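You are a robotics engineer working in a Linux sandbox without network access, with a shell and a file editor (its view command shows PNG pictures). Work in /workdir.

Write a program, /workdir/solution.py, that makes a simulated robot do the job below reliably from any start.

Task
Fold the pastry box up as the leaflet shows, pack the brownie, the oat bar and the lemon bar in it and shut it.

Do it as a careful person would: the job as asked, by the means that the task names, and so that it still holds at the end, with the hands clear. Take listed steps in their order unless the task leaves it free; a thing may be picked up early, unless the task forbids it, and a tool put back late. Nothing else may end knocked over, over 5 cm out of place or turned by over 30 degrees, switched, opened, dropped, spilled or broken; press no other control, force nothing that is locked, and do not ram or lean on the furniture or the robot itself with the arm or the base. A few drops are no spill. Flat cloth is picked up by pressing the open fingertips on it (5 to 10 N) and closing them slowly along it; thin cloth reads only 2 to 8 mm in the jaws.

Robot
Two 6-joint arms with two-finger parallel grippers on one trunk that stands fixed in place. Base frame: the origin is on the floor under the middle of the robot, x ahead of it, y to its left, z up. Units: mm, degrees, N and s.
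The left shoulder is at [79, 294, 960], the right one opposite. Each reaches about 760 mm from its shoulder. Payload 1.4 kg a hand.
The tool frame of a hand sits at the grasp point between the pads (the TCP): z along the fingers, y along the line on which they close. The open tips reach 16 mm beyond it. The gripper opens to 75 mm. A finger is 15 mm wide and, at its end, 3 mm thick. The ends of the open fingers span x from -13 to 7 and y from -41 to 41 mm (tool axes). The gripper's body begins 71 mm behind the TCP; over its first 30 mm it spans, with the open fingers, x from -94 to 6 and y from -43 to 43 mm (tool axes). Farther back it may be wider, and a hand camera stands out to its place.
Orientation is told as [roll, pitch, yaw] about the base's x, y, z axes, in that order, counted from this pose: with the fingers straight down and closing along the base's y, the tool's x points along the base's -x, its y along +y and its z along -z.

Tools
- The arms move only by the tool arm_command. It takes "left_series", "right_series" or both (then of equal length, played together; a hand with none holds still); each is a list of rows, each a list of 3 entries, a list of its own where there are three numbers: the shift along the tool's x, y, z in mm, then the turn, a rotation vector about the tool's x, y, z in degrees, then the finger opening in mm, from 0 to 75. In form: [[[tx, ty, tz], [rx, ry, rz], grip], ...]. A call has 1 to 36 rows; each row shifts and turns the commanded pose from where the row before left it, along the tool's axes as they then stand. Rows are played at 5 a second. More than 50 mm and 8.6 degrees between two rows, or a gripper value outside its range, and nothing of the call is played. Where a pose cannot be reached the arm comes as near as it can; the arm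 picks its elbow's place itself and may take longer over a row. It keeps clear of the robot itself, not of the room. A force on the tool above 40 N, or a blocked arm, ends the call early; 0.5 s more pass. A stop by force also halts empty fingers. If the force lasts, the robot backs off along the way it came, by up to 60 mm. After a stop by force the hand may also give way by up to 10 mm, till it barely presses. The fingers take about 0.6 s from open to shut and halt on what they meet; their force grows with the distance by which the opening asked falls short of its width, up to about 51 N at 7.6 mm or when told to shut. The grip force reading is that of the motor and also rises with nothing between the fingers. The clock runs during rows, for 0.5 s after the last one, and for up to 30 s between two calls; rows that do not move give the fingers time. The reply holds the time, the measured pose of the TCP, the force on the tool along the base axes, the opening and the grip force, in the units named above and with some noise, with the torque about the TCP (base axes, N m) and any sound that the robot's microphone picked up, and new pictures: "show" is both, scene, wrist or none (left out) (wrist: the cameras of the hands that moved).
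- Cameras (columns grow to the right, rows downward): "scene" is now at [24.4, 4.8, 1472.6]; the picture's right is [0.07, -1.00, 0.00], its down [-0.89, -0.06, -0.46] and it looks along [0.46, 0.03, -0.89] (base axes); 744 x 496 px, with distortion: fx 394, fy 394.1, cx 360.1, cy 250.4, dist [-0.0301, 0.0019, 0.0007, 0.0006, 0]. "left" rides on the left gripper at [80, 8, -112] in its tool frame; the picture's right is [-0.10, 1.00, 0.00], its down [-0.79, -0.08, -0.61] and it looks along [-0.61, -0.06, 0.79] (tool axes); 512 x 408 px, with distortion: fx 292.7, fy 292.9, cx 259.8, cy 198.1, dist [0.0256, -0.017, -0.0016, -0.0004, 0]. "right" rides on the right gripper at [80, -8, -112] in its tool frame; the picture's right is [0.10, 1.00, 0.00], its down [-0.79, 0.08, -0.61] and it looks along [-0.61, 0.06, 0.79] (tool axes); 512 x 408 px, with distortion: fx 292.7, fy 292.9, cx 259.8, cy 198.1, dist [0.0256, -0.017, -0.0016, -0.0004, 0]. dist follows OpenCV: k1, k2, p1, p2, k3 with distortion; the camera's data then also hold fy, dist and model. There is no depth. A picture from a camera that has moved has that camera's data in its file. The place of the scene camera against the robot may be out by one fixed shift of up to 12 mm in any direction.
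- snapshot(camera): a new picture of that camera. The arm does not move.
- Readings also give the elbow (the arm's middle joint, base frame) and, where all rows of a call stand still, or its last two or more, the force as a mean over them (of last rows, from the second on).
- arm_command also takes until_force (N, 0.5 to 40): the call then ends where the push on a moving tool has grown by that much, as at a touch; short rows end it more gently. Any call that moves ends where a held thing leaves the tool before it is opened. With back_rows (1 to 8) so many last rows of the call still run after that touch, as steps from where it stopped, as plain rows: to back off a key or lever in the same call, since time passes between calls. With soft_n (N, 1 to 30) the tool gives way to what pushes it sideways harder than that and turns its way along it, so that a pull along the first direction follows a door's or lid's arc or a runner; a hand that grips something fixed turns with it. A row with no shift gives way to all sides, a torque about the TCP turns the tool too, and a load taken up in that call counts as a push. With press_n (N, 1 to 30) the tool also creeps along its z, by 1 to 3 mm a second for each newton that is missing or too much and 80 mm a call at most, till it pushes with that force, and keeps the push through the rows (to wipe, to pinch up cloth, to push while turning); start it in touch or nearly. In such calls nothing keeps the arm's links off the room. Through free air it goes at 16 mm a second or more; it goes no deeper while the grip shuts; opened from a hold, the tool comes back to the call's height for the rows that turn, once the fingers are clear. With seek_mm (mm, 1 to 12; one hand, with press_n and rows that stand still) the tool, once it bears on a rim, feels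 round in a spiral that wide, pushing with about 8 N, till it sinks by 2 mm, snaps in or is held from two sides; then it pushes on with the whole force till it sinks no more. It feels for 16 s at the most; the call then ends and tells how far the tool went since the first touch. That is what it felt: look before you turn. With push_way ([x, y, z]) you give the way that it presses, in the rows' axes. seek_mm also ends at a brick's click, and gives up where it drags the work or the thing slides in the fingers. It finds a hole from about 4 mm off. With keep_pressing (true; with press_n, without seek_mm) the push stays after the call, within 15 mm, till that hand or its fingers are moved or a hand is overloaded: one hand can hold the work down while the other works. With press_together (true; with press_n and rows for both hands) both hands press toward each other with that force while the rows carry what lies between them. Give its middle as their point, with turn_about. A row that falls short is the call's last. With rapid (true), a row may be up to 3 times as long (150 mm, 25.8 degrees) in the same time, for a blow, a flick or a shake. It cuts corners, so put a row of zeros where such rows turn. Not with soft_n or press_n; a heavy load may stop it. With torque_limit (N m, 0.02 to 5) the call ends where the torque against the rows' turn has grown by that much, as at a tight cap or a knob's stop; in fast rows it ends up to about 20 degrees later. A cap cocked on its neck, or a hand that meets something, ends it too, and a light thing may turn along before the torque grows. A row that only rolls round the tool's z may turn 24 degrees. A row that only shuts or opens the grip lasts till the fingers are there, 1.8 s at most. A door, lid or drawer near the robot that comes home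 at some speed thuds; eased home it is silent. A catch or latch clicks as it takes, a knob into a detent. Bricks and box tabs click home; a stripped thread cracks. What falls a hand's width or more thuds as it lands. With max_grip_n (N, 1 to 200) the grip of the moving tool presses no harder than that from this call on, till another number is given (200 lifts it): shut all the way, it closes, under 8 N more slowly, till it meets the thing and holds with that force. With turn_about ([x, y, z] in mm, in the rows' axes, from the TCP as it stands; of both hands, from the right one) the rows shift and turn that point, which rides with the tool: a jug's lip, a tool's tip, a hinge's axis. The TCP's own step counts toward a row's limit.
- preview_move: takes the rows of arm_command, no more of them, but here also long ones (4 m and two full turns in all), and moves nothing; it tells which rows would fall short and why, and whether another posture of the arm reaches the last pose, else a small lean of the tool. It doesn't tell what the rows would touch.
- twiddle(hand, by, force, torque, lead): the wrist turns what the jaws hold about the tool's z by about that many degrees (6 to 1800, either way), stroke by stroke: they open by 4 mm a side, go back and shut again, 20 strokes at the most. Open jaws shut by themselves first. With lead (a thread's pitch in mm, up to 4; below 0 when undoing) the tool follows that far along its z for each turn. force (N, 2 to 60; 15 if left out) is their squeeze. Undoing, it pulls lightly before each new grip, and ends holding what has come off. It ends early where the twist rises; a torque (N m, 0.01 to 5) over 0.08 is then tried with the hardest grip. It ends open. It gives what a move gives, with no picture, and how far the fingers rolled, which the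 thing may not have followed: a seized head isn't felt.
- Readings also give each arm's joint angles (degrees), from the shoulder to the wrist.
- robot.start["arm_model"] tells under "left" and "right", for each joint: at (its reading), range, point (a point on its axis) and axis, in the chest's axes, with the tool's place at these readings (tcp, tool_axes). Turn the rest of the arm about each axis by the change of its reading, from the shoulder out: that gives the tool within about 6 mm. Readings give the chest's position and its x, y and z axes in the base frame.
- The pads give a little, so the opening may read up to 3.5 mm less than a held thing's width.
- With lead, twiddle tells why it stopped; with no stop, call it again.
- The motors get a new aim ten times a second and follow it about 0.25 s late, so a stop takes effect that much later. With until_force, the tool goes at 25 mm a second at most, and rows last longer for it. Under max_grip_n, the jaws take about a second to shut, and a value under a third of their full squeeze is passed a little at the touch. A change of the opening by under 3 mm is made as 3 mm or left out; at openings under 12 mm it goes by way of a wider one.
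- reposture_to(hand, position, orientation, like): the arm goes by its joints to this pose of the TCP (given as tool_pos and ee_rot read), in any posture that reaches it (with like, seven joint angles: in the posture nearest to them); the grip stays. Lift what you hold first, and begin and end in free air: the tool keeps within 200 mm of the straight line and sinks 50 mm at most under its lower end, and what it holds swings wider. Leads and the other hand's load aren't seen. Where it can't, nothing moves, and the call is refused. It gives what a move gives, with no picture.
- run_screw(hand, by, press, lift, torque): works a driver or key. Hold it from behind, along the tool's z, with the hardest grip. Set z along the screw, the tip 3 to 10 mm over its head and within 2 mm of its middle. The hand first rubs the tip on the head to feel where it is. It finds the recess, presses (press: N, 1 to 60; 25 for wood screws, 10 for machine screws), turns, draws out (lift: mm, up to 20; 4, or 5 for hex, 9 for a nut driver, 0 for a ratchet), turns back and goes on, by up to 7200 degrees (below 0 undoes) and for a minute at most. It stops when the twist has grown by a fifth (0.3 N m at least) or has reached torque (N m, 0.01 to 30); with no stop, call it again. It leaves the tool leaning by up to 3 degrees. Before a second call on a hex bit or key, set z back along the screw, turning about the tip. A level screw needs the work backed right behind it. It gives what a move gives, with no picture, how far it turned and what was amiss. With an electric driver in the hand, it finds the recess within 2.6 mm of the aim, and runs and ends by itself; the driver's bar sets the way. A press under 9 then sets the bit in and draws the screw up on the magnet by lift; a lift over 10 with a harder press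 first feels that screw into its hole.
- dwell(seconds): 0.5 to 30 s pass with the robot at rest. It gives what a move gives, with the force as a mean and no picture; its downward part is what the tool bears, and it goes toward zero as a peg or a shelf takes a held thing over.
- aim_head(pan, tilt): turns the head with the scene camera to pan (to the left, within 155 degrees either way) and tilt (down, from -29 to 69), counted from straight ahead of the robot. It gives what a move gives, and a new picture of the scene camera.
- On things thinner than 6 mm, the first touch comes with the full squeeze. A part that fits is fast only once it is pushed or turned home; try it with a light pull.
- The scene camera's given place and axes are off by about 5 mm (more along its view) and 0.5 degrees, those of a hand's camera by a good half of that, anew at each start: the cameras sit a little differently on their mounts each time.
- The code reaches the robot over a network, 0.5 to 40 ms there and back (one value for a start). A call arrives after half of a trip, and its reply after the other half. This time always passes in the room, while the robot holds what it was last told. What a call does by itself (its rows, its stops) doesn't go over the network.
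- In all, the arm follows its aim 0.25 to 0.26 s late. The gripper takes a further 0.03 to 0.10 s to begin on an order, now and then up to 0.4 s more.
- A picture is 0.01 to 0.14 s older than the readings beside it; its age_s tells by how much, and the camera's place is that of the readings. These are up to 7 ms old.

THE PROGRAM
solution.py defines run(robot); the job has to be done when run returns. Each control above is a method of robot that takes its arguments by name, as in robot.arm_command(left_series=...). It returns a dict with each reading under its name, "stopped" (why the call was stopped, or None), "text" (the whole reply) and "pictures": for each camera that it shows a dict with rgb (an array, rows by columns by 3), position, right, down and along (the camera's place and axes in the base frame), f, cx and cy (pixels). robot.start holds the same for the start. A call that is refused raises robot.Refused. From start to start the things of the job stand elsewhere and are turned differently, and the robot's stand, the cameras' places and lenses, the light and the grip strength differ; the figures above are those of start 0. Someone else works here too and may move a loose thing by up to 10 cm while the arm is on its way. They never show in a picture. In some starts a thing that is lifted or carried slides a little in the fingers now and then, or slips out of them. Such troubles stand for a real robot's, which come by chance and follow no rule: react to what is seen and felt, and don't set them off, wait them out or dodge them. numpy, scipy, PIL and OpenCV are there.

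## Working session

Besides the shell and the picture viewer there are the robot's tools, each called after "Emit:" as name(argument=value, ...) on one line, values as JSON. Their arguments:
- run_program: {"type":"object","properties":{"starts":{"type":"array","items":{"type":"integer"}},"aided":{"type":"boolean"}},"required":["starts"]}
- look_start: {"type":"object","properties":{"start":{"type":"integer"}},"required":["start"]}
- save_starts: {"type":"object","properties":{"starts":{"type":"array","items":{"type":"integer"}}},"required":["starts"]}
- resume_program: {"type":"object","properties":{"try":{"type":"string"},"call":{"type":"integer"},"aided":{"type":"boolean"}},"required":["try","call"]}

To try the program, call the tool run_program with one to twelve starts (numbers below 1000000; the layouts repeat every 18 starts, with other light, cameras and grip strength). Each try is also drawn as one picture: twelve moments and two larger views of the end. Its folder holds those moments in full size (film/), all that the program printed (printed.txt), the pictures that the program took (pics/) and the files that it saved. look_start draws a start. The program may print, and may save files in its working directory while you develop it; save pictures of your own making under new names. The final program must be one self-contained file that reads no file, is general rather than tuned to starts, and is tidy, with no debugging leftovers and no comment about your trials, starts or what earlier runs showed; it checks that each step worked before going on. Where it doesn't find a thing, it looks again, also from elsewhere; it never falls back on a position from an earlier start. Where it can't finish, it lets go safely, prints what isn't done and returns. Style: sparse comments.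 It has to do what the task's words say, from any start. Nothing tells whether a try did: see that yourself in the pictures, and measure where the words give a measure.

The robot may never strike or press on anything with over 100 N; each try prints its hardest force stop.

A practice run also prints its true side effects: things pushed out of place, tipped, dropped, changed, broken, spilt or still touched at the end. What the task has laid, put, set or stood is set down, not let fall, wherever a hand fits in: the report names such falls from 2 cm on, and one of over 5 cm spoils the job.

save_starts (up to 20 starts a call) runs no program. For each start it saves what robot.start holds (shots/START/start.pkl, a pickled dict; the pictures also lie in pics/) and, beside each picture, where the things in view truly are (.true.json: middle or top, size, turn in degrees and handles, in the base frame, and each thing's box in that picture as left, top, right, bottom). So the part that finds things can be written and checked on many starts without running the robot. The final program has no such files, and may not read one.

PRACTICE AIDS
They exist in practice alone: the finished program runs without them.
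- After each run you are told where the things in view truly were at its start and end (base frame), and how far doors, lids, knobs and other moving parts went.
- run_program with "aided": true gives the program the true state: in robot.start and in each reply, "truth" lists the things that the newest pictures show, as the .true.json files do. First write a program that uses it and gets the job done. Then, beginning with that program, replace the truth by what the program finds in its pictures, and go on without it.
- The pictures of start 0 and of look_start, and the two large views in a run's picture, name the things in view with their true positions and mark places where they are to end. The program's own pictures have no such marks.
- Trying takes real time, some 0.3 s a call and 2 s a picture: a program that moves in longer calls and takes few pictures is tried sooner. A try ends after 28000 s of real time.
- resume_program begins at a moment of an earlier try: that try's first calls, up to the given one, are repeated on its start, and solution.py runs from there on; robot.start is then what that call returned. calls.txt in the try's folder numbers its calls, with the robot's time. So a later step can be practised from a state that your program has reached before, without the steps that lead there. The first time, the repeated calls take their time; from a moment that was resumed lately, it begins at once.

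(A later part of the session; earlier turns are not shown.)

Emit:
run_program(starts=[1044,1046,1048,1049,1051,1053,1055,1056,1058,1059,1060,1061])

```text
start 1044: the program ran to its end; ended at 2221 s after 924 calls; force stops 0; side effects: none; picture: runs/124_start1044/film.png
truly, at the start (base frame, mm): pastry box middle [336.0, 138.0, 741.0], turned 28.0 degrees; brownie middle [632.0, -76.0, 752.0], turned -35.0 degrees; pastry box inside top [336.0, 139.0, 743.0], turned 28.0 degrees; oat bar middle [499.0, -116.0, 751.0], turned -102.0 degrees; lemon bar middle [603.0, 98.0, 750.0], turned 63.0 degrees; pastry box left front ear middle [288.0, -26.0, 741.0], turned to -0.0 degrees (shut 90.0, open 0.0); pastry box inner wall middle [422.0, -27.0, 741.0], turned to -0.0 degrees (shut 90.0, open 0.0); pastry box wall top middle [408.0, 0.0, 741.0], turned to -0.0 degrees (shut 90.0, open 0.0); pastry box front wall middle [394.0, 27.0, 741.0], turned to -0.0 degrees (shut 90.0, open 0.0); pastry box back wall middle [279.0, 248.0, 741.0], turned to -0.0 degrees (shut 90.0, open 0.0); pastry box left side middle [231.0, 82.0, 741.0], turned to 0.0 degrees (shut 90.0, open 0.0); pastry box left back ear middle [174.0, 191.0, 741.0], turned to 0.0 degrees (shut 90.0, open 0.0); pastry box right side middle [442.0, 193.0, 741.0], turned to 0.0 degrees (shut 90.0, open 0.0); pastry box right back ear middle [385.0, 301.0, 741.0], turned to 0.0 degrees (shut 90.0, open 0.0); pastry box lid middle [224.0, 353.0, 741.0], turned to 0.0 degrees (shut 90.0, open 0.0); pastry box right front ear middle [499.0, 84.0, 741.0], turned to -0.0 degrees (shut 90.0, open 0.0)
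truly, at the end (base frame, mm): pastry box wall top middle [361.0, -101.0, 796.0], turned to 90.6 degrees (shut 90.0, open 0.0); pastry box front wall middle [361.0, -105.0, 769.0], turned to 89.5 degrees (shut 90.0, open 0.0); pastry box inner wall middle [361.0, -98.0, 769.0], turned to 88.7 degrees (shut 90.0, open 0.0); pastry box lid flap middle [360.0, -93.0, 770.0], turned to 86.5 degrees (shut 90.0, open 0.0); pastry box lid middle [353.0, -1.0, 795.0], turned to 93.4 degrees (shut 90.0, open 0.0); pastry box right side middle [445.0, -1.0, 769.0], turned to 89.6 degrees (shut 90.0, open 0.0); pastry box left lid wing middle [267.0, -11.0, 773.0], turned to 92.4 degrees (shut 90.0, open 0.0); pastry box left side middle [262.0, -15.0, 769.0], turned to 89.6 degrees (shut 90.0, open 0.0); pastry box back wall middle [346.0, 89.0, 769.0], turned to 87.8 degrees (shut 90.0, open 0.0); box leaflet middle [572.0, 465.0, 873.0], turned -46.0 degrees
truly, parts that move: pastry box left front ear turns from 90 (shut) to 0 (open) degrees: -0 at the start, -31.1 to 152 on the way, 89.6 at the end; pastry box inner wall turns from 90 (shut) to 0 (open) degrees: -0 at the start, -0 to 131.4 on the way, 88.7 at the end; pastry box wall top turns from 90 (shut) to 0 (open) degrees: -0 at the start, -3.7 to 92 on the way, 90.6 at the end; pastry box front wall turns from 90 (shut) to 0 (open) degrees: -0 at the start, -1.9 to 90.5 on the way, 89.5 at the end; pastry box back wall turns from 90 (shut) to 0 (open) degrees: -0 at the start, -2.7 to 90.4 on the way, 87.8 at the end; pastry box left side turns from 90 (shut) to 0 (open) degrees: 0 at the start, 0 to 149 on the way, 89.6 at the end; pastry box left back ear turns from 90 (shut) to 0 (open) degrees: 0 at the start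, -31.6 to 150.9 on the way, 89.5 at the end; pastry box right side turns from 90 (shut) to 0 (open) degrees: 0 at the start, 0 to 148.8 on the way, 89.6 at the end

start 1046: the program ran to its end; ended at 2641 s after 1050 calls; force stops 1, the hardest at 40 N; side effects: none; picture: runs/124_start1046/film.png
truly, at the start (base frame, mm): pastry box middle [286.0, 210.0, 741.0], turned 75.0 degrees; brownie middle [563.0, -30.0, 752.0], turned 125.0 degrees; pastry box inside top [285.0, 210.0, 743.0], turned 75.0 degrees; oat bar middle [406.0, -30.0, 751.0], turned 30.0 degrees; lemon bar middle [585.0, 156.0, 750.0], turned 17.0 degrees; pastry box right side middle [316.0, 325.0, 741.0], turned to -0.0 degrees (shut 90.0, open 0.0); pastry box right front ear middle [435.0, 294.0, 741.0], turned to -0.0 degrees (shut 90.0, open 0.0); pastry box front wall middle [407.0, 179.0, 741.0], turned to -0.0 degrees (shut 90.0, open 0.0); pastry box right back ear middle [198.0, 356.0, 741.0], turned to 0.0 degrees (shut 90.0, open 0.0); pastry box back wall middle [166.0, 241.0, 741.0], turned to -0.0 degrees (shut 90.0, open 0.0); pastry box wall top middle [436.0, 171.0, 741.0], turned to -0.0 degrees (shut 90.0, open 0.0); pastry box inner wall middle [466.0, 163.0, 741.0], turned to -0.0 degrees (shut 90.0, open 0.0); pastry box left side middle [256.0, 94.0, 741.0], turned to 0.0 degrees (shut 90.0, open 0.0); pastry box left front ear middle [375.0, 64.0, 741.0], turned to -0.0 degrees (shut 90.0, open 0.0); box leaflet middle [433.0, 561.0, 873.0], turned -34.0 degrees; lid middle [719.0, 316.0, 856.0], turned -45.0 degrees
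truly, at the end (base frame, mm): brownie middle [425.0, 143.0, 755.0], turned -148.0 degrees; pastry box left front ear middle [445.0, 88.0, 769.0], turned to 89.6 degrees (shut 90.0, open 0.0); pastry box wall top middle [498.0, 121.0, 796.0], turned to 92.3 degrees (shut 90.0, open 0.0); pastry box front wall middle [500.0, 118.0, 769.0], turned to 89.5 degrees (shut 90.0, open 0.0); pastry box lid flap middle [493.0, 128.0, 773.0], turned to 87.2 degrees (shut 90.0, open 0.0); pastry box inner wall middle [496.0, 124.0, 769.0], turned to 87.0 degrees (shut 90.0, open 0.0); pastry box left lid wing middle [373.0, 157.0, 774.0], turned to 92.4 degrees (shut 90.0, open 0.0); pastry box left side middle [370.0, 151.0, 769.0], turned to 89.7 degrees (shut 90.0, open 0.0); pastry box lid middle [444.0, 206.0, 796.0], turned to 92.5 degrees (shut 90.0, open 0.0); pastry box back wall middle [396.0, 283.0, 769.0], turned to 87.7 degrees (shut 90.0, open 0.0); pastry box right side middle [525.0, 249.0, 769.0], turned to 89.7 degrees (shut 90.0, open 0.0); box leaflet middle [433.0, 562.0, 873.0], turned -34.0 degrees; lid middle [719.0, 316.0, 856.0], turned -45.0 degrees; takeaway cup middle [718.0, 315.0, 796.0], turned -45.0 degrees; lid middle [802.0, 231.0, 856.0], turned 35.0 degrees; takeaway cup middle [803.0, 230.0, 796.0], turned 35.0 degrees
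truly, parts that move: pastry box right side turns from 90 (shut) to 0 (open) degrees: -0 at the start, -0 to 148.7 on the way, 89.7 at the end; pastry box right front ear turns from 90 (shut) to 0 (open) degrees: -0 at the start, -30.2 to 151.7 on the way, 89.6 at the end; pastry box front wall turns from 90 (shut) to 0 (open) degrees: -0 at the start, -1.5 to 90.5 on the way, 89.5 at the end; pastry box right back ear turns from 90 (shut) to 0 (open) degrees: 0 at the start, -30.7 to 151.8 on the way, 89.6 at the end; pastry box back wall turns from 90 (shut) to 0 (open) degrees: -0 at the start, -2.8 to 90.4 on the way, 87.7 at the end; pastry box wall top turns from 90 (shut) to 0 (open) degrees: -0 at the start, -3.5 to 93.7 on the way, 92.3 at the end; pastry box inner wall turns from 90 (shut) to 0 (open) degrees: -0 at the start, -0 to 130.3 on the way, 87 at the end; pastry box left side turns from 90 (shut) to 0 (open) degrees: 0 at the start, 0 to 148.5 on the way, 89.7 at the end

start 1048: the program ran to its end; ended at 2280 s after 937 calls; force stops 0; side effects: none; picture: runs/124_start1048/film.png
truly, at the start (base frame, mm): pastry box middle [351.0, 167.0, 741.0], turned 32.0 degrees; brownie middle [517.0, -109.0, 752.0], turned -89.0 degrees; pastry box inside top [350.0, 168.0, 743.0], turned 32.0 degrees; oat bar middle [585.0, 28.0, 751.0], turned -85.0 degrees; lemon bar middle [698.0, 66.0, 750.0], turned -113.0 degrees; pastry box right side middle [452.0, 229.0, 741.0], turned to 0.0 degrees (shut 90.0, open 0.0); pastry box left front ear middle [314.0, 0.0, 741.0], turned to -0.0 degrees (shut 90.0, open 0.0); pastry box back wall middle [286.0, 272.0, 741.0], turned to -0.0 degrees (shut 90.0, open 0.0); pastry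 box front wall middle [416.0, 61.0, 741.0], turned to -0.0 degrees (shut 90.0, open 0.0); pastry box right back ear middle [388.0, 333.0, 741.0], turned to 0.0 degrees (shut 90.0, open 0.0); pastry box left side middle [250.0, 104.0, 741.0], turned to 0.0 degrees (shut 90.0, open 0.0); pastry box right front ear middle [517.0, 125.0, 741.0], turned to -0.0 degrees (shut 90.0, open 0.0); pastry box inner wall middle [448.0, 9.0, 741.0], turned to -0.0 degrees (shut 90.0, open 0.0); pastry box wall top middle [432.0, 35.0, 741.0], turned to -0.0 degrees (shut 90.0, open 0.0); pastry box left back ear middle [185.0, 208.0, 741.0], turned to 0.0 degrees (shut 90.0, open 0.0); pastry box lid middle [223.0, 374.0, 741.0], turned to 0.0 degrees (shut 90.0, open 0.0)
truly, at the end (base frame, mm): pastry box lid middle [467.0, 8.0, 796.0], turned to 92.7 degrees (shut 90.0, open 0.0); pastry box wall top middle [517.0, -80.0, 797.0], turned to 89.7 degrees (shut 90.0, open 0.0); pastry box lid flap middle [512.0, -72.0, 772.0], turned to 87.1 degrees (shut 90.0, open 0.0); pastry box inner wall middle [515.0, -76.0, 769.0], turned to 89.6 degrees (shut 90.0, open 0.0); pastry box left lid wing middle [393.0, -38.0, 774.0], turned to 91.3 degrees (shut 90.0, open 0.0); pastry box front wall middle [518.0, -83.0, 769.0], turned to 89.5 degrees (shut 90.0, open 0.0); pastry box right lid wing middle [545.0, 48.0, 774.0], turned to 88.1 degrees (shut 90.0, open 0.0); pastry box left side middle [391.0, -44.0, 769.0], turned to 89.5 degrees (shut 90.0, open 0.0); pastry box right side middle [550.0, 47.0, 769.0], turned to 89.5 degrees (shut 90.0, open 0.0); pastry box left front ear middle [462.0, -110.0, 769.0], turned to 89.6 degrees (shut 90.0, open 0.0); pastry box back wall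 middle [422.0, 86.0, 769.0], turned to 87.7 degrees (shut 90.0, open 0.0); lid middle [825.0, 210.0, 856.0], turned -45.0 degrees; takeaway cup middle [824.0, 209.0, 796.0], turned -45.0 degrees
truly, parts that move: pastry box right side turns from 90 (shut) to 0 (open) degrees: 0 at the start, 0 to 149.2 on the way, 89.5 at the end; pastry box left front ear turns from 90 (shut) to 0 (open) degrees: -0 at the start, -32.1 to 151.4 on the way, 89.6 at the end; pastry box back wall turns from 90 (shut) to 0 (open) degrees: -0 at the start, -4.5 to 90.4 on the way, 87.7 at the end; pastry box front wall turns from 90 (shut) to 0 (open) degrees: -0 at the start, -1.5 to 90.5 on the way, 89.5 at the end; pastry box right back ear turns from 90 (shut) to 0 (open) degrees: 0 at the start, -32.7 to 152.1 on the way, 90 at the end; pastry box left side turns from 90 (shut) to 0 (open) degrees: 0 at the start, 0 to 149.2 on the way, 89.5 at the end; pastry box right front ear turns from 90 (shut) to 0 (open) degrees: -0 at the start, -32.2 to 152.5 on the way, 89.6 at the end; pastry box inner wall turns from 90 (shut) to 0 (open) degrees: -0 at the start, -0 to 132.1 on the way, 89.6 at the end

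start 1049: the program ran to its end; ended at 3832 s after 1542 calls; force stops 0; side effects: none; picture: runs/124_start1049/film.png
truly, at the start (base frame, mm): pastry box middle [338.0, 203.0, 741.0], turned 52.0 degrees; brownie middle [517.0, -143.0, 752.0], turned 51.0 degrees; pastry box inside top [337.0, 204.0, 743.0], turned 52.0 degrees; oat bar middle [440.0, -74.0, 751.0], turned -170.0 degrees; lemon bar middle [626.0, 72.0, 750.0], turned 83.0 degrees; pastry box left front ear middle [362.0, 34.0, 741.0], turned to -0.0 degrees (shut 90.0, open 0.0); pastry box back wall middle [239.0, 279.0, 741.0], turned to -0.0 degrees (shut 90.0, open 0.0); pastry box right side middle [411.0, 297.0, 741.0], turned to 0.0 degrees (shut 90.0, open 0.0); pastry box left side middle [265.0, 108.0, 741.0], turned to 0.0 degrees (shut 90.0, open 0.0); pastry box front wall middle [436.0, 127.0, 741.0], turned to -0.0 degrees (shut 90.0, open 0.0); pastry box right back ear middle [313.0, 372.0, 741.0], turned to 0.0 degrees (shut 90.0, open 0.0); pastry box left back ear middle [168.0, 183.0, 741.0], turned to 0.0 degrees (shut 90.0, open 0.0); pastry box wall top middle [461.0, 108.0, 741.0], turned to -0.0 degrees (shut 90.0, open 0.0); pastry box right front ear middle [508.0, 222.0, 741.0], turned to -0.0 degrees (shut 90.0, open 0.0); pastry box inner wall middle [485.0, 90.0, 741.0], turned to -0.0 degrees (shut 90.0, open 0.0); box leaflet middle [546.0, 409.0, 873.0], turned -49.0 degrees
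truly, at the end (base frame, mm): pastry box middle [478.0, -19.0, 741.0], turned 11.0 degrees; brownie middle [534.0, -69.0, 755.0], turned 101.0 degrees; pastry box inside top [478.0, -18.0, 743.0], turned 11.0 degrees; oat bar middle [448.0, -92.0, 754.0], turned 11.0 degrees; lemon bar middle [533.0, -19.0, 753.0], turned -169.0 degrees; pastry box left front ear middle [435.0, -123.0, 769.0], turned to 89.6 degrees (shut 90.0, open 0.0); pastry box wall top middle [497.0, -111.0, 797.0], turned to 89.2 degrees (shut 90.0, open 0.0); pastry box front wall middle [497.0, -114.0, 769.0], turned to 89.5 degrees (shut 90.0, open 0.0); pastry box inner wall middle [496.0, -107.0, 769.0], turned to 90.0 degrees (shut 90.0, open 0.0); pastry box left side middle [388.0, -38.0, 769.0], turned to 89.2 degrees (shut 90.0, open 0.0); pastry box left back ear middle [398.0, 60.0, 769.0], turned to 88.4 degrees (shut 90.0, open 0.0); pastry box right back ear middle [520.0, 86.0, 769.0], turned to 86.5 degrees (shut 90.0, open 0.0); pastry box left lid wing middle [353.0, 145.0, 845.0], turned to 82.1 degrees (shut 90.0, open 0.0); pastry box lid middle [438.0, 179.0, 830.0], turned to 41.9 degrees (shut 90.0, open 0.0); pastry box right side middle [568.0, -1.0, 769.0], turned to 89.2 degrees (shut 90.0, open 0.0); pastry box back wall middle [453.0, 102.0, 748.0], turned to 13.6 degrees (shut 90.0, open 0.0)
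truly, parts that move: pastry box left front ear turns from 90 (shut) to 0 (open) degrees: -0 at the start, -39.7 to 151.3 on the way, 89.6 at the end; pastry box back wall turns from 90 (shut) to 0 (open) degrees: -0 at the start, -14.3 to 90.4 on the way, 13.6 at the end; pastry box right side turns from 90 (shut) to 0 (open) degrees: 0 at the start, 0 to 150 on the way, 89.2 at the end; pastry box left side turns from 90 (shut) to 0 (open) degrees: 0 at the start, 0 to 149.6 on the way, 89.2 at the end; pastry box front wall turns from 90 (shut) to 0 (open) degrees: -0 at the start, -0.1 to 90.5 on the way, 89.5 at the end; pastry box right back ear turns from 90 (shut) to 0 (open) degrees: 0 at the start, -36.2 to 147.6 on the way, 86.5 at the end; pastry box left back ear turns from 90 (shut) to 0 (open) degrees: 0 at the start, -39.7 to 151 on the way, 88.4 at the end; pastry box wall top turns from 90 (shut) to 0 (open) degrees: -0 at the start, -2.6 to 91.5 on the way, 89.2 at the end
Gave up, as the lid is jammed. Not folded or packed: lid

start 1051: the program ran to its end; ended at 1727 s after 719 calls; force stops 0; side effects: none; picture: runs/124_start1051/film.png
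truly, at the start (base frame, mm): pastry box middle [448.0, -140.0, 741.0], turned -19.0 degrees; brownie middle [516.0, -426.0, 752.0], turned 151.0 degrees; pastry box inside top [448.0, -138.0, 743.0], turned -19.0 degrees; oat bar middle [296.0, -421.0, 751.0], turned 109.0 degrees; lemon bar middle [653.0, -423.0, 750.0], turned 103.0 degrees; pastry box left side middle [335.0, -101.0, 741.0], turned to 0.0 degrees (shut 90.0, open 0.0); pastry box left back ear middle [374.0, 15.0, 741.0], turned to 0.0 degrees (shut 90.0, open 0.0); pastry box inner wall middle [388.0, -315.0, 741.0], turned to -0.0 degrees (shut 90.0, open 0.0); pastry box left front ear middle [296.0, -218.0, 741.0], turned to -0.0 degrees (shut 90.0, open 0.0); pastry box wall top middle [398.0, -287.0, 741.0], turned to -0.0 degrees (shut 90.0, open 0.0); pastry box front wall middle [408.0, -257.0, 741.0], turned to -0.0 degrees (shut 90.0, open 0.0); pastry box left lid wing middle [424.0, 129.0, 741.0], turned to 0.0 degrees (shut 90.0, open 0.0); pastry box back wall middle [487.0, -22.0, 741.0], turned to -0.0 degrees (shut 90.0, open 0.0); pastry box right front ear middle [521.0, -294.0, 741.0], turned to -0.0 degrees (shut 90.0, open 0.0); pastry box lid middle [526.0, 91.0, 741.0], turned to 0.0 degrees (shut 90.0, open 0.0); pastry box right side middle [560.0, -178.0, 741.0], turned to 0.0 degrees (shut 90.0, open 0.0)
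truly, at the end (base frame, mm): pastry box middle [430.0, -124.0, 741.0], turned 19.0 degrees; pastry box inside top [429.0, -122.0, 743.0], turned 19.0 degrees; pastry box wall top middle [460.0, -212.0, 797.0], turned to 83.7 degrees (shut 90.0, open 0.0); pastry box left front ear middle [401.0, -233.0, 769.0], turned to 89.6 degrees (shut 90.0, open 0.0); pastry box front wall middle [461.0, -216.0, 769.0], turned to 89.5 degrees (shut 90.0, open 0.0); pastry box inner wall middle [459.0, -209.0, 770.0], turned to 95.5 degrees (shut 90.0, open 0.0); pastry box lid flap middle [458.0, -206.0, 767.0], turned to 88.5 degrees (shut 90.0, open 0.0); pastry box lid middle [428.0, -120.0, 793.0], turned to 91.8 degrees (shut 90.0, open 0.0); pastry box left lid wing middle [348.0, -150.0, 771.0], turned to 92.2 degrees (shut 90.0, open 0.0); pastry box left side middle [343.0, -154.0, 769.0], turned to 89.5 degrees (shut 90.0, open 0.0); pastry box right lid wing middle [512.0, -94.0, 771.0], turned to 88.2 degrees (shut 90.0, open 0.0); pastry box right side middle [517.0, -94.0, 769.0], turned to 89.5 degrees (shut 90.0, open 0.0); pastry box back wall middle [398.0, -33.0, 769.0], turned to 90.3 degrees (shut 90.0, open 0.0); lid middle [781.0, -435.0, 856.0], turned -90.0 degrees; box leaflet middle [803.0, -112.0, 873.0], turned -99.0 degrees; takeaway cup middle [780.0, -435.0, 796.0], turned -90.0 degrees
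truly, parts that move: pastry box left side turns from 90 (shut) to 0 (open) degrees: 0 at the start, 0 to 148.4 on the way, 89.5 at the end; pastry box left back ear turns from 90 (shut) to 0 (open) degrees: 0 at the start, -29 to 146.9 on the way, 89.8 at the end; pastry box inner wall turns from 90 (shut) to 0 (open) degrees: -0 at the start, -0 to 134 on the way, 95.5 at the end; pastry box left front ear turns from 90 (shut) to 0 (open) degrees: -0 at the start, -28.5 to 151.6 on the way, 89.6 at the end; pastry box wall top turns from 90 (shut) to 0 (open) degrees: -0 at the start, -2.6 to 85.4 on the way, 83.7 at the end; pastry box front wall turns from 90 (shut) to 0 (open) degrees: -0 at the start, -0.1 to 90.6 on the way, 89.5 at the end; pastry box left lid wing turns from 90 (shut) to 0 (open) degrees: 0 at the start, 0 to 156.2 on the way, 92.2 at the end; pastry box back wall turns from 90 (shut) to 0 (open) degrees: -0 at the start, -4 to 90.4 on the way, 90.3 at the end

start 1053: the program ran to its end; ended at 2220 s after 894 calls; force stops 1, the hardest at 40 N; side effects: none; picture: runs/124_start1053/film.png
truly, at the start (base frame, mm): pastry box middle [325.0, 56.0, 741.0], turned 44.0 degrees; brownie middle [555.0, -131.0, 752.0], turned -48.0 degrees; pastry box inside top [324.0, 57.0, 743.0], turned 44.0 degrees; oat bar middle [572.0, 9.0, 751.0], turned -74.0 degrees; lemon bar middle [681.0, 84.0, 750.0], turned 59.0 degrees; pastry box left front ear middle [325.0, -115.0, 741.0], turned to -0.0 degrees (shut 90.0, open 0.0); pastry box inner wall middle [454.0, -77.0, 741.0], turned to -0.0 degrees (shut 90.0, open 0.0); pastry box wall top middle [433.0, -55.0, 741.0], turned to -0.0 degrees (shut 90.0, open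 0.0); pastry box front wall middle [411.0, -33.0, 741.0], turned to -0.0 degrees (shut 90.0, open 0.0); pastry box back wall middle [238.0, 145.0, 741.0], turned to -0.0 degrees (shut 90.0, open 0.0); pastry box right back ear middle [325.0, 227.0, 741.0], turned to 0.0 degrees (shut 90.0, open 0.0); pastry box right side middle [410.0, 139.0, 741.0], turned to 0.0 degrees (shut 90.0, open 0.0); pastry box left side middle [239.0, -27.0, 741.0], turned to -0.0 degrees (shut 90.0, open 0.0); pastry box lid middle [155.0, 231.0, 741.0], turned to 0.0 degrees (shut 90.0, open 0.0); pastry box right lid wing middle [231.0, 309.0, 741.0], turned to 0.0 degrees (shut 90.0, open 0.0); pastry box right front ear middle [496.0, 51.0, 741.0], turned to -0.0 degrees (shut 90.0, open 0.0)
truly, at the end (base frame, mm): pastry box wall top middle [415.0, -115.0, 797.0], turned to 89.8 degrees (shut 90.0, open 0.0); pastry box front wall middle [416.0, -118.0, 769.0], turned to 89.5 degrees (shut 90.0, open 0.0); pastry box inner wall middle [414.0, -111.0, 769.0], turned to 89.4 degrees (shut 90.0, open 0.0); pastry box lid flap middle [414.0, -107.0, 767.0], turned to 87.3 degrees (shut 90.0, open 0.0); pastry box lid middle [394.0, -18.0, 793.0], turned to 92.7 degrees (shut 90.0, open 0.0); pastry box left lid wing middle [311.0, -39.0, 771.0], turned to 92.2 degrees (shut 90.0, open 0.0); pastry box left side middle [306.0, -43.0, 769.0], turned to 89.5 degrees (shut 90.0, open 0.0); pastry box right side middle [485.0, -4.0, 769.0], turned to 89.5 degrees (shut 90.0, open 0.0); pastry box back wall middle [375.0, 71.0, 769.0], turned to 89.3 degrees (shut 90.0, open 0.0); box leaflet middle [541.0, 371.0, 873.0], turned -41.0 degrees
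truly, parts that move: pastry box left front ear turns from 90 (shut) to 0 (open) degrees: -0 at the start, -30.9 to 151.9 on the way, 89.6 at the end; pastry box inner wall turns from 90 (shut) to 0 (open) degrees: -0 at the start, -0 to 130.1 on the way, 89.4 at the end; pastry box wall top turns from 90 (shut) to 0 (open) degrees: -0 at the start, -2.5 to 91.2 on the way, 89.8 at the end; pastry box front wall turns from 90 (shut) to 0 (open) degrees: -0 at the start, -0.1 to 90.5 on the way, 89.5 at the end; pastry box back wall turns from 90 (shut) to 0 (open) degrees: -0 at the start, -11.2 to 90.4 on the way, 89.3 at the end; pastry box right back ear turns from 90 (shut) to 0 (open) degrees: 0 at the start, -29.8 to 151.2 on the way, 89.7 at the end; pastry box right side turns from 90 (shut) to 0 (open) degrees: 0 at the start, 0 to 148.6 on the way, 89.5 at the end; pastry box left side turns from 90 (shut) to 0 (open) degrees: -0 at the start, -0 to 148.9 on the way, 89.5 at the end

start 1055: the program ran to its end; ended at 2056 s after 850 calls; force stops 0; side effects: none; picture: runs/124_start1055/film.png
truly, at the start (base frame, mm): pastry box middle [326.0, 161.0, 741.0], turned 47.0 degrees; brownie middle [556.0, -71.0, 752.0], turned -90.0 degrees; pastry box inside top [325.0, 162.0, 743.0], turned 47.0 degrees; oat bar middle [645.0, -12.0, 751.0], turned -67.0 degrees; lemon bar middle [715.0, 154.0, 750.0], turned 72.0 degrees; pastry box right side middle [407.0, 248.0, 741.0], turned to 0.0 degrees (shut 90.0, open 0.0); pastry box back wall middle [235.0, 245.0, 741.0], turned to -0.0 degrees (shut 90.0, open 0.0); pastry box left front ear middle [335.0, -10.0, 741.0], turned to -0.0 degrees (shut 90.0, open 0.0); pastry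 box right back ear middle [317.0, 331.0, 741.0], turned to 0.0 degrees (shut 90.0, open 0.0); pastry box left side middle [245.0, 73.0, 741.0], turned to 0.0 degrees (shut 90.0, open 0.0); pastry box front wall middle [417.0, 76.0, 741.0], turned to -0.0 degrees (shut 90.0, open 0.0); pastry box right front ear middle [497.0, 165.0, 741.0], turned to -0.0 degrees (shut 90.0, open 0.0); pastry box left back ear middle [155.0, 157.0, 741.0], turned to 0.0 degrees (shut 90.0, open 0.0); pastry box wall top middle [440.0, 55.0, 741.0], turned to -0.0 degrees (shut 90.0, open 0.0); pastry box lid middle [147.0, 326.0, 741.0], turned to 0.0 degrees (shut 90.0, open 0.0); pastry box right lid wing middle [219.0, 408.0, 741.0], turned to 0.0 degrees (shut 90.0, open 0.0)
truly, at the end (base frame, mm): pastry box middle [468.0, 3.0, 741.0], turned 28.0 degrees; pastry box lid middle [465.0, 10.0, 797.0], turned to 92.1 degrees (shut 90.0, open 0.0); pastry box wall top middle [512.0, -79.0, 797.0], turned to 89.6 degrees (shut 90.0, open 0.0); pastry box lid flap middle [508.0, -72.0, 774.0], turned to 87.7 degrees (shut 90.0, open 0.0); pastry box right lid wing middle [543.0, 48.0, 775.0], turned to 88.1 degrees (shut 90.0, open 0.0); pastry box inner wall middle [510.0, -75.0, 769.0], turned to 89.7 degrees (shut 90.0, open 0.0); pastry box front wall middle [514.0, -82.0, 769.0], turned to 89.5 degrees (shut 90.0, open 0.0); pastry box right side middle [549.0, 47.0, 769.0], turned to 89.5 degrees (shut 90.0, open 0.0); pastry box left lid wing middle [390.0, -34.0, 775.0], turned to 92.4 degrees (shut 90.0, open 0.0); pastry box left side middle [387.0, -40.0, 769.0], turned to 89.5 degrees (shut 90.0, open 0.0); pastry box left front ear middle [457.0, -108.0, 769.0],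 turned to 89.6 degrees (shut 90.0, open 0.0); pastry box back wall middle [422.0, 89.0, 769.0], turned to 87.7 degrees (shut 90.0, open 0.0); lid middle [825.0, 210.0, 856.0], turned -45.0 degrees; takeaway cup middle [824.0, 209.0, 796.0], turned -45.0 degrees; lid middle [908.0, 125.0, 856.0], turned 35.0 degrees
truly, parts that move: pastry box right side turns from 90 (shut) to 0 (open) degrees: 0 at the start, 0 to 149.3 on the way, 89.5 at the end; pastry box back wall turns from 90 (shut) to 0 (open) degrees: -0 at the start, -2.4 to 90.4 on the way, 87.7 at the end; pastry box left front ear turns from 90 (shut) to 0 (open) degrees: -0 at the start, -30.1 to 152.1 on the way, 89.6 at the end; pastry box right back ear turns from 90 (shut) to 0 (open) degrees: 0 at the start, -32.9 to 146.8 on the way, 86.9 at the end; pastry box left side turns from 90 (shut) to 0 (open) degrees: 0 at the start, 0 to 148.8 on the way, 89.5 at the end; pastry box front wall turns from 90 (shut) to 0 (open) degrees: -0 at the start, -0.2 to 90.5 on the way, 89.5 at the end; pastry box right front ear turns from 90 (shut) to 0 (open) degrees: -0 at the start, -32.5 to 146.2 on the way, 89.6 at the end; pastry box left back ear turns from 90 (shut) to 0 (open) degrees: 0 at the start, -30.6 to 151.2 on the way, 89.7 at the end

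start 1056: the program ran to its end; ended at 1870 s after 778 calls; force stops 1, the hardest at 40 N; side effects: none; picture: runs/124_start1056/film.png
truly, at the start (base frame, mm): pastry box middle [380.0, 215.0, 741.0], turned 58.0 degrees; brownie middle [596.0, -153.0, 752.0], turned 87.0 degrees; pastry box inside top [379.0, 215.0, 743.0], turned 58.0 degrees; oat bar middle [560.0, -27.0, 751.0], turned -100.0 degrees; lemon bar middle [710.0, -9.0, 750.0], turned 127.0 degrees; pastry box left back ear middle [213.0, 178.0, 741.0], turned to 0.0 degrees (shut 90.0, open 0.0); pastry box left side middle [317.0, 113.0, 741.0], turned to 0.0 degrees (shut 90.0, open 0.0); pastry box back wall middle [275.0, 280.0, 741.0], turned to -0.0 degrees (shut 90.0, open 0.0); pastry box left lid wing middle [113.0, 253.0, 741.0], turned to 0.0 degrees (shut 90.0, open 0.0); pastry box lid middle [174.0, 343.0, 741.0], turned to 0.0 degrees (shut 90.0, open 0.0); pastry box left front ear middle [421.0, 49.0, 741.0], turned to -0.0 degrees (shut 90.0, open 0.0); pastry box right back ear middle [339.0, 380.0, 741.0], turned to 0.0 degrees (shut 90.0, open 0.0); pastry box front wall middle [486.0, 149.0, 741.0], turned to -0.0 degrees (shut 90.0, open 0.0); pastry box right side middle [443.0, 316.0, 741.0], turned to 0.0 degrees (shut 90.0, open 0.0); pastry box wall top middle [512.0, 132.0, 741.0], turned to -0.0 degrees (shut 90.0, open 0.0); pastry box right lid wing middle [228.0, 438.0, 741.0], turned to 0.0 degrees (shut 90.0, open 0.0)
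truly, at the end (base frame, mm): pastry box middle [370.0, 4.0, 741.0], turned 5.0 degrees; pastry box wall top middle [378.0, -89.0, 797.0], turned to 90.3 degrees (shut 90.0, open 0.0); pastry box front wall middle [378.0, -92.0, 769.0], turned to 89.5 degrees (shut 90.0, open 0.0); pastry box lid flap middle [377.0, -81.0, 775.0], turned to 87.9 degrees (shut 90.0, open 0.0); pastry box inner wall middle [377.0, -85.0, 769.0], turned to 88.9 degrees (shut 90.0, open 0.0); pastry box lid middle [370.0, 11.0, 797.0], turned to 91.8 degrees (shut 90.0, open 0.0); pastry box left lid wing middle [284.0, 1.0, 776.0], turned to 91.0 degrees (shut 90.0, open 0.0); pastry box right side middle [462.0, 11.0, 769.0], turned to 89.5 degrees (shut 90.0, open 0.0); pastry box left side middle [279.0, -3.0, 769.0], turned to 89.5 degrees (shut 90.0, open 0.0); pastry box back wall middle [363.0, 102.0, 769.0], turned to 87.7 degrees (shut 90.0, open 0.0); box leaflet middle [585.0, 397.0, 873.0], turned -47.0 degrees
truly, parts that move: pastry box left back ear turns from 90 (shut) to 0 (open) degrees: 0 at the start, -33.2 to 151.9 on the way, 89.6 at the end; pastry box left side turns from 90 (shut) to 0 (open) degrees: 0 at the start, 0 to 149.3 on the way, 89.5 at the end; pastry box back wall turns from 90 (shut) to 0 (open) degrees: -0 at the start, -2.1 to 90.5 on the way, 87.7 at the end; pastry box left lid wing turns from 90 (shut) to 0 (open) degrees: 0 at the start, 0 to 153.3 on the way, 91 at the end; pastry box lid turns from 90 (shut) to 0 (open) degrees: 0 at the start, -1.4 to 91.8 on the way, 91.8 at the end; pastry box left front ear turns from 90 (shut) to 0 (open) degrees: -0 at the start, -32.7 to 151.4 on the way, 89.6 at the end; pastry box right back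 ear turns from 90 (shut) to 0 (open) degrees: 0 at the start, -32.2 to 151.5 on the way, 89.5 at the end; pastry box front wall turns from 90 (shut) to 0 (open) degrees: -0 at the start, -0.1 to 90.5 on the way, 89.5 at the end

start 1058: the program ran to its end; ended at 2270 s after 898 calls; force stops 1, the hardest at 44 N; side effects: none; picture: runs/124_start1058/film.png
truly, at the start (base frame, mm): pastry box middle [349.0, 164.0, 741.0], turned 70.0 degrees; brownie middle [423.0, -98.0, 752.0], turned 83.0 degrees; pastry box inside top [348.0, 164.0, 743.0], turned 70.0 degrees; oat bar middle [675.0, -110.0, 751.0], turned -7.0 degrees; lemon bar middle [617.0, 37.0, 750.0], turned 8.0 degrees; pastry box back wall middle [233.0, 207.0, 741.0], turned to -0.0 degrees (shut 90.0, open 0.0); pastry box left side middle [308.0, 52.0, 741.0], turned to 0.0 degrees (shut 90.0, open 0.0); pastry box left back ear middle [193.0, 94.0, 741.0], turned to 0.0 degrees (shut 90.0, open 0.0); pastry box right side middle [390.0, 275.0, 741.0], turned to 0.0 degrees (shut 90.0, open 0.0); pastry box front wall middle [466.0, 121.0, 741.0], turned to -0.0 degrees (shut 90.0, open 0.0); pastry box right back ear middle [275.0, 318.0, 741.0], turned to 0.0 degrees (shut 90.0, open 0.0); pastry box left front ear middle [423.0, 10.0, 741.0], turned to -0.0 degrees (shut 90.0, open 0.0); pastry box wall top middle [495.0, 110.0, 741.0], turned to -0.0 degrees (shut 90.0, open 0.0); pastry box lid middle [121.0, 248.0, 741.0], turned to 0.0 degrees (shut 90.0, open 0.0); pastry box right front ear middle [505.0, 233.0, 741.0], turned to -0.0 degrees (shut 90.0, open 0.0); pastry box inner wall middle [523.0, 99.0, 741.0], turned to -0.0 degrees (shut 90.0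, open 0.0)
truly, at the end (base frame, mm): pastry box inside top [443.0, -19.0, 743.0], turned 26.0 degrees; pastry box lid middle [442.0, -15.0, 793.0], turned to 92.6 degrees (shut 90.0, open 0.0); pastry box wall top middle [485.0, -105.0, 797.0], turned to 89.0 degrees (shut 90.0, open 0.0); pastry box lid flap middle [481.0, -98.0, 767.0], turned to 87.5 degrees (shut 90.0, open 0.0); pastry box inner wall middle [483.0, -101.0, 770.0], turned to 90.2 degrees (shut 90.0, open 0.0); pastry box left lid wing middle [365.0, -55.0, 772.0], turned to 92.1 degrees (shut 90.0, open 0.0); pastry box front wall middle [486.0, -108.0, 769.0], turned to 89.5 degrees (shut 90.0, open 0.0); pastry box left side middle [361.0, -60.0, 769.0], turned to 89.5 degrees (shut 90.0, open 0.0); pastry box right lid wing middle [522.0, 20.0, 772.0], turned to 88.1 degrees (shut 90.0, open 0.0); pastry box right side middle [527.0, 19.0, 769.0], turned to 89.5 degrees (shut 90.0, open 0.0); pastry box left front ear middle [428.0, -132.0, 769.0], turned to 89.6 degrees (shut 90.0, open 0.0); pastry box back wall middle [402.0, 67.0, 769.0], turned to 89.4 degrees (shut 90.0, open 0.0); lid middle [789.0, 174.0, 856.0], turned -45.0 degrees; takeaway cup middle [788.0, 173.0, 796.0], turned -45.0 degrees; box leaflet middle [505.0, 408.0, 873.0], turned -37.0 degrees; lid middle [872.0, 90.0, 856.0], turned 35.0 degrees
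truly, parts that move: pastry box back wall turns from 90 (shut) to 0 (open) degrees: -0 at the start, -1 to 90.4 on the way, 89.4 at the end; pastry box left side turns from 90 (shut) to 0 (open) degrees: 0 at the start, 0 to 148.7 on the way, 89.5 at the end; pastry box left back ear turns from 90 (shut) to 0 (open) degrees: 0 at the start, -30.3 to 151.1 on the way, 89.6 at the end; pastry box right side turns from 90 (shut) to 0 (open) degrees: 0 at the start, 0 to 149 on the way, 89.5 at the end; pastry box front wall turns from 90 (shut) to 0 (open) degrees: -0 at the start, -0.8 to 90.5 on the way, 89.5 at the end; pastry box right back ear turns from 90 (shut) to 0 (open) degrees: 0 at the start, -31.9 to 151 on the way, 89.6 at the end; pastry box left front ear turns from 90 (shut) to 0 (open) degrees: -0 at the start, -29.8 to 150.8 on the way, 89.6 at the end; pastry box wall top turns from 90 (shut) to 0 (open) degrees: -0 at the start, -2.7 to 90.6 on the way, 89 at the end

start 1059: the program ran to its end; ended at 1707 s after 723 calls; force stops 0; side effects: none; picture: runs/124_start1059/film.png
truly, at the start (base frame, mm): pastry box middle [378.0, -87.0, 741.0], turned 9.0 degrees; brownie middle [605.0, -350.0, 752.0], turned 143.0 degrees; pastry box inside top [378.0, -85.0, 743.0], turned 9.0 degrees; oat bar middle [506.0, -350.0, 751.0], turned 73.0 degrees; lemon bar middle [573.0, -503.0, 750.0], turned -17.0 degrees; pastry box left back ear middle [242.0, 17.0, 741.0], turned to 0.0 degrees (shut 90.0, open 0.0); pastry box left side middle [261.0, -105.0, 741.0], turned to -0.0 degrees (shut 90.0, open 0.0); pastry box back wall middle [360.0, 36.0, 741.0], turned to -0.0 degrees (shut 90.0, open 0.0); pastry box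 left lid wing middle [234.0, 141.0, 741.0], turned to 0.0 degrees (shut 90.0, open 0.0); pastry box left front ear middle [279.0, -226.0, 741.0], turned to -0.0 degrees (shut 90.0, open 0.0); pastry box lid middle [342.0, 154.0, 741.0], turned to 0.0 degrees (shut 90.0, open 0.0); pastry box inner wall middle [406.0, -270.0, 741.0], turned to -0.0 degrees (shut 90.0, open 0.0); pastry box wall top middle [402.0, -240.0, 741.0], turned to -0.0 degrees (shut 90.0, open 0.0); pastry box right back ear middle [478.0, 52.0, 741.0], turned to 0.0 degrees (shut 90.0, open 0.0); pastry box right side middle [496.0, -69.0, 741.0], turned to 0.0 degrees (shut 90.0, open 0.0); pastry box front wall middle [397.0, -210.0, 741.0], turned to -0.0 degrees (shut 90.0, open 0.0)
truly, at the end (base frame, mm): pastry box wall top middle [468.0, -213.0, 797.0], turned to 89.0 degrees (shut 90.0, open 0.0); pastry box left front ear middle [409.0, -232.0, 769.0], turned to 89.6 degrees (shut 90.0, open 0.0); pastry box front wall middle [469.0, -216.0, 769.0], turned to 89.5 degrees (shut 90.0, open 0.0); pastry box inner wall middle [467.0, -209.0, 770.0], turned to 90.3 degrees (shut 90.0, open 0.0); pastry box lid flap middle [466.0, -206.0, 767.0], turned to 88.4 degrees (shut 90.0, open 0.0); pastry box lid middle [438.0, -120.0, 793.0], turned to 91.9 degrees (shut 90.0, open 0.0); pastry box left lid wing middle [356.0, -149.0, 771.0], turned to 90.7 degrees (shut 90.0, open 0.0); pastry box left side middle [352.0, -153.0, 769.0], turned to 89.5 degrees (shut 90.0, open 0.0); pastry box right lid wing middle [520.0, -96.0, 771.0], turned to 92.5 degrees (shut 90.0, open 0.0); pastry box right side middle [526.0, -96.0, 769.0], turned to 89.5 degrees (shut 90.0, open 0.0); pastry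 box back wall middle [409.0, -32.0, 769.0], turned to 90.2 degrees (shut 90.0, open 0.0); lid middle [781.0, -385.0, 856.0], turned -90.0 degrees; takeaway cup middle [780.0, -385.0, 796.0], turned -90.0 degrees; box leaflet middle [770.0, -58.0, 873.0], turned -79.0 degrees; lid middle [780.0, -504.0, 856.0], turned -10.0 degrees; takeaway cup middle [780.0, -505.0, 796.0], turned -10.0 degrees
truly, parts that move: pastry box left back ear turns from 90 (shut) to 0 (open) degrees: 0 at the start, -28.5 to 151.1 on the way, 89.7 at the end; pastry box left side turns from 90 (shut) to 0 (open) degrees: -0 at the start, -0 to 148.3 on the way, 89.5 at the end; pastry box back wall turns from 90 (shut) to 0 (open) degrees: -0 at the start, -2.7 to 90.4 on the way, 90.2 at the end; pastry box left lid wing turns from 90 (shut) to 0 (open) degrees: 0 at the start, 0 to 152.7 on the way, 90.7 at the end; pastry box left front ear turns from 90 (shut) to 0 (open) degrees: -0 at the start, -28 to 151.3 on the way, 89.6 at the end; pastry box lid turns from 90 (shut) to 0 (open) degrees: 0 at the start, -1.4 to 91.9 on the way, 91.9 at the end; pastry box inner wall turns from 90 (shut) to 0 (open) degrees: -0 at the start, -0 to 133.1 on the way, 90.3 at the end; pastry box wall top turns from 90 (shut) to 0 (open) degrees: -0 at the start, -2.4 to 90.5 on the way, 89 at the end

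start 1060: the program ran to its end; ended at 2104 s after 885 calls; force stops 0; side effects: none; picture: runs/124_start1060/film.png
truly, at the start (base frame, mm): pastry box middle [409.0, 101.0, 741.0], turned 18.0 degrees; brownie middle [652.0, 145.0, 752.0], turned 91.0 degrees; pastry box inside top [409.0, 103.0, 743.0], turned 18.0 degrees; oat bar middle [557.0, -181.0, 751.0], turned -92.0 degrees; lemon bar middle [674.0, -67.0, 750.0], turned 155.0 degrees; pastry box lid flap middle [298.0, 441.0, 741.0], turned to 0.0 degrees (shut 90.0, open 0.0); pastry box lid middle [334.0, 332.0, 741.0], turned to 0.0 degrees (shut 90.0, open 0.0); pastry box left lid wing middle [229.0, 302.0, 741.0], turned to 0.0 degrees (shut 90.0, open 0.0); espresso cup middle [343.0, 689.0, 768.0], turned -45.0 degrees; pastry box right lid wing middle [436.0, 370.0, 741.0], turned to 0.0 degrees (shut 90.0, open 0.0); espresso cup middle [258.0, 774.0, 768.0], turned 95.0 degrees; box leaflet middle [591.0, 496.0, 873.0], turned -41.0 degrees; pastry box back wall middle [371.0, 219.0, 741.0], turned to -0.0 degrees (shut 90.0, open 0.0); pastry box left back ear middle [258.0, 181.0, 741.0], turned to 0.0 degrees (shut 90.0, open 0.0); espresso cup middle [417.0, 764.0, 768.0], turned 25.0 degrees; pastry box right back ear middle [484.0, 255.0, 741.0], turned to 0.0 degrees (shut 90.0, open 0.0)
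truly, at the end (base frame, mm): pastry box lid middle [462.0, 0.0, 793.0], turned to 92.0 degrees (shut 90.0, open 0.0); pastry box wall top middle [505.0, -89.0, 797.0], turned to 89.2 degrees (shut 90.0, open 0.0); pastry box lid flap middle [502.0, -82.0, 767.0], turned to 88.2 degrees (shut 90.0, open 0.0); pastry box inner wall middle [504.0, -85.0, 769.0], turned to 90.0 degrees (shut 90.0, open 0.0); pastry box left lid wing middle [386.0, -40.0, 772.0], turned to 92.2 degrees (shut 90.0, open 0.0); pastry box front wall middle [507.0, -92.0, 769.0], turned to 89.5 degrees (shut 90.0, open 0.0); pastry box left side middle [382.0, -45.0, 769.0], turned to 89.5 degrees (shut 90.0, open 0.0); pastry box right lid wing middle [542.0, 36.0, 772.0], turned to 88.7 degrees (shut 90.0, open 0.0); pastry box right side middle [547.0, 36.0, 769.0], turned to 89.5 degrees (shut 90.0, open 0.0); pastry box left front ear middle [449.0, -116.0, 769.0], turned to 89.6 degrees (shut 90.0, open 0.0); pastry box back wall middle [422.0, 82.0, 769.0], turned to 90.0 degrees (shut 90.0, open 0.0); lid middle [825.0, 210.0, 856.0], turned -45.0 degrees; takeaway cup middle [824.0, 209.0, 796.0], turned -45.0 degrees
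truly, parts that move: pastry box lid flap turns from 90 (shut) to 0 (open) degrees: 0 at the start, -20.3 to 133 on the way, 88.2 at the end; pastry box lid turns from 90 (shut) to 0 (open) degrees: 0 at the start, -1.5 to 92.1 on the way, 92 at the end; pastry box left lid wing turns from 90 (shut) to 0 (open) degrees: 0 at the start, 0 to 155.3 on the way, 92.2 at the end; pastry box right lid wing turns from 90 (shut) to 0 (open) degrees: 0 at the start, 0 to 154.5 on the way, 88.7 at the end; pastry box back wall turns from 90 (shut) to 0 (open) degrees: -0 at the start, -2.9 to 90.4 on the way, 90 at the end; pastry box left back ear turns from 90 (shut) to 0 (open) degrees: 0 at the start, -31.9 to 147.5 on the way, 87.4 at the end; pastry box right back ear turns from 90 (shut) to 0 (open) degrees: 0 at the start, -33.1 to 141.1 on the way, 85.2 at the end; pastry box left side turns from 90 (shut) to 0 (open) degrees: 0 at the start, 0 to 149 on the way, 89.5 at the end

start 1061: the program ran to its end; ended at 1856 s after 764 calls; force stops 0; side effects: none; picture: runs/124_start1061/film.png
truly, at the start (base frame, mm): pastry box middle [335.0, 117.0, 741.0], turned 45.0 degrees; brownie middle [464.0, -205.0, 752.0], turned 97.0 degrees; pastry box inside top [334.0, 118.0, 743.0], turned 45.0 degrees; oat bar middle [552.0, -159.0, 751.0], turned 122.0 degrees; lemon bar middle [673.0, -78.0, 750.0], turned -169.0 degrees; pastry box back wall middle [247.0, 205.0, 741.0], turned to -0.0 degrees (shut 90.0, open 0.0); pastry box left side middle [250.0, 33.0, 741.0], turned to 0.0 degrees (shut 90.0, open 0.0); pastry box left front ear middle [336.0, -54.0, 741.0], turned to -0.0 degrees (shut 90.0, open 0.0); pastry box right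 side middle [420.0, 200.0, 741.0], turned to 0.0 degrees (shut 90.0, open 0.0); pastry box front wall middle [422.0, 28.0, 741.0], turned to -0.0 degrees (shut 90.0, open 0.0); pastry box left back ear middle [164.0, 120.0, 741.0], turned to 0.0 degrees (shut 90.0, open 0.0); pastry box right back ear middle [333.0, 287.0, 741.0], turned to 0.0 degrees (shut 90.0, open 0.0); pastry box wall top middle [444.0, 6.0, 741.0], turned to -0.0 degrees (shut 90.0, open 0.0); pastry box right front ear middle [506.0, 113.0, 741.0], turned to -0.0 degrees (shut 90.0, open 0.0); pastry box inner wall middle [465.0, -15.0, 741.0], turned to -0.0 degrees (shut 90.0, open 0.0); pastry box lid middle [164.0, 290.0, 741.0], turned to 0.0 degrees (shut 90.0, open 0.0)
truly, at the end (base frame, mm): pastry box middle [384.0, -75.0, 741.0], turned 12.0 degrees; brownie middle [346.0, -110.0, 755.0], turned -168.0 degrees; pastry box left front ear middle [343.0, -179.0, 769.0], turned to 89.6 degrees (shut 90.0, open 0.0); pastry box lid middle [383.0, -68.0, 797.0], turned to 91.8 degrees (shut 90.0, open 0.0); pastry box wall top middle [404.0, -166.0, 797.0], turned to 86.3 degrees (shut 90.0, open 0.0); pastry box front wall middle [405.0, -169.0, 769.0], turned to 89.5 degrees (shut 90.0, open 0.0); pastry box lid flap middle [403.0, -158.0, 775.0], turned to 87.9 degrees (shut 90.0, open 0.0); pastry box inner wall middle [404.0, -162.0, 770.0], turned to 93.0 degrees (shut 90.0, open 0.0); pastry box left lid wing middle [300.0, -90.0, 776.0], turned to 92.3 degrees (shut 90.0, open 0.0); pastry box left side middle [295.0, -94.0, 769.0], turned to 89.5 degrees (shut 90.0, open 0.0); pastry box right lid wing middle [469.0, -53.0, 776.0], turned to 88.1 degrees (shut 90.0, open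 0.0); pastry box right side middle [474.0, -55.0, 769.0], turned to 89.5 degrees (shut 90.0, open 0.0); pastry box back wall middle [364.0, 21.0, 769.0], turned to 87.7 degrees (shut 90.0, open 0.0); lid middle [754.0, 139.0, 856.0], turned -45.0 degrees
truly, parts that move: pastry box back wall turns from 90 (shut) to 0 (open) degrees: -0 at the start, -2.5 to 90.4 on the way, 87.7 at the end; pastry box left side turns from 90 (shut) to 0 (open) degrees: 0 at the start, 0 to 148.9 on the way, 89.5 at the end; pastry box left front ear turns from 90 (shut) to 0 (open) degrees: -0 at the start, -30.7 to 151 on the way, 89.6 at the end; pastry box right side turns from 90 (shut) to 0 (open) degrees: 0 at the start, 0 to 149.2 on the way, 89.5 at the end; pastry box front wall turns from 90 (shut) to 0 (open) degrees: -0 at the start, -0.1 to 90.6 on the way, 89.5 at the end; pastry box left back ear turns from 90 (shut) to 0 (open) degrees: 0 at the start, -31.2 to 151.4 on the way, 89.8 at the end; pastry box right back ear turns from 90 (shut) to 0 (open) degrees: 0 at the start, -32.6 to 146.9 on the way, 87.1 at the end; pastry box wall top turns from 90 (shut) to 0 (open) degrees: -0 at the start, -2.5 to 87.7 on the way, 86.3 at the end
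```

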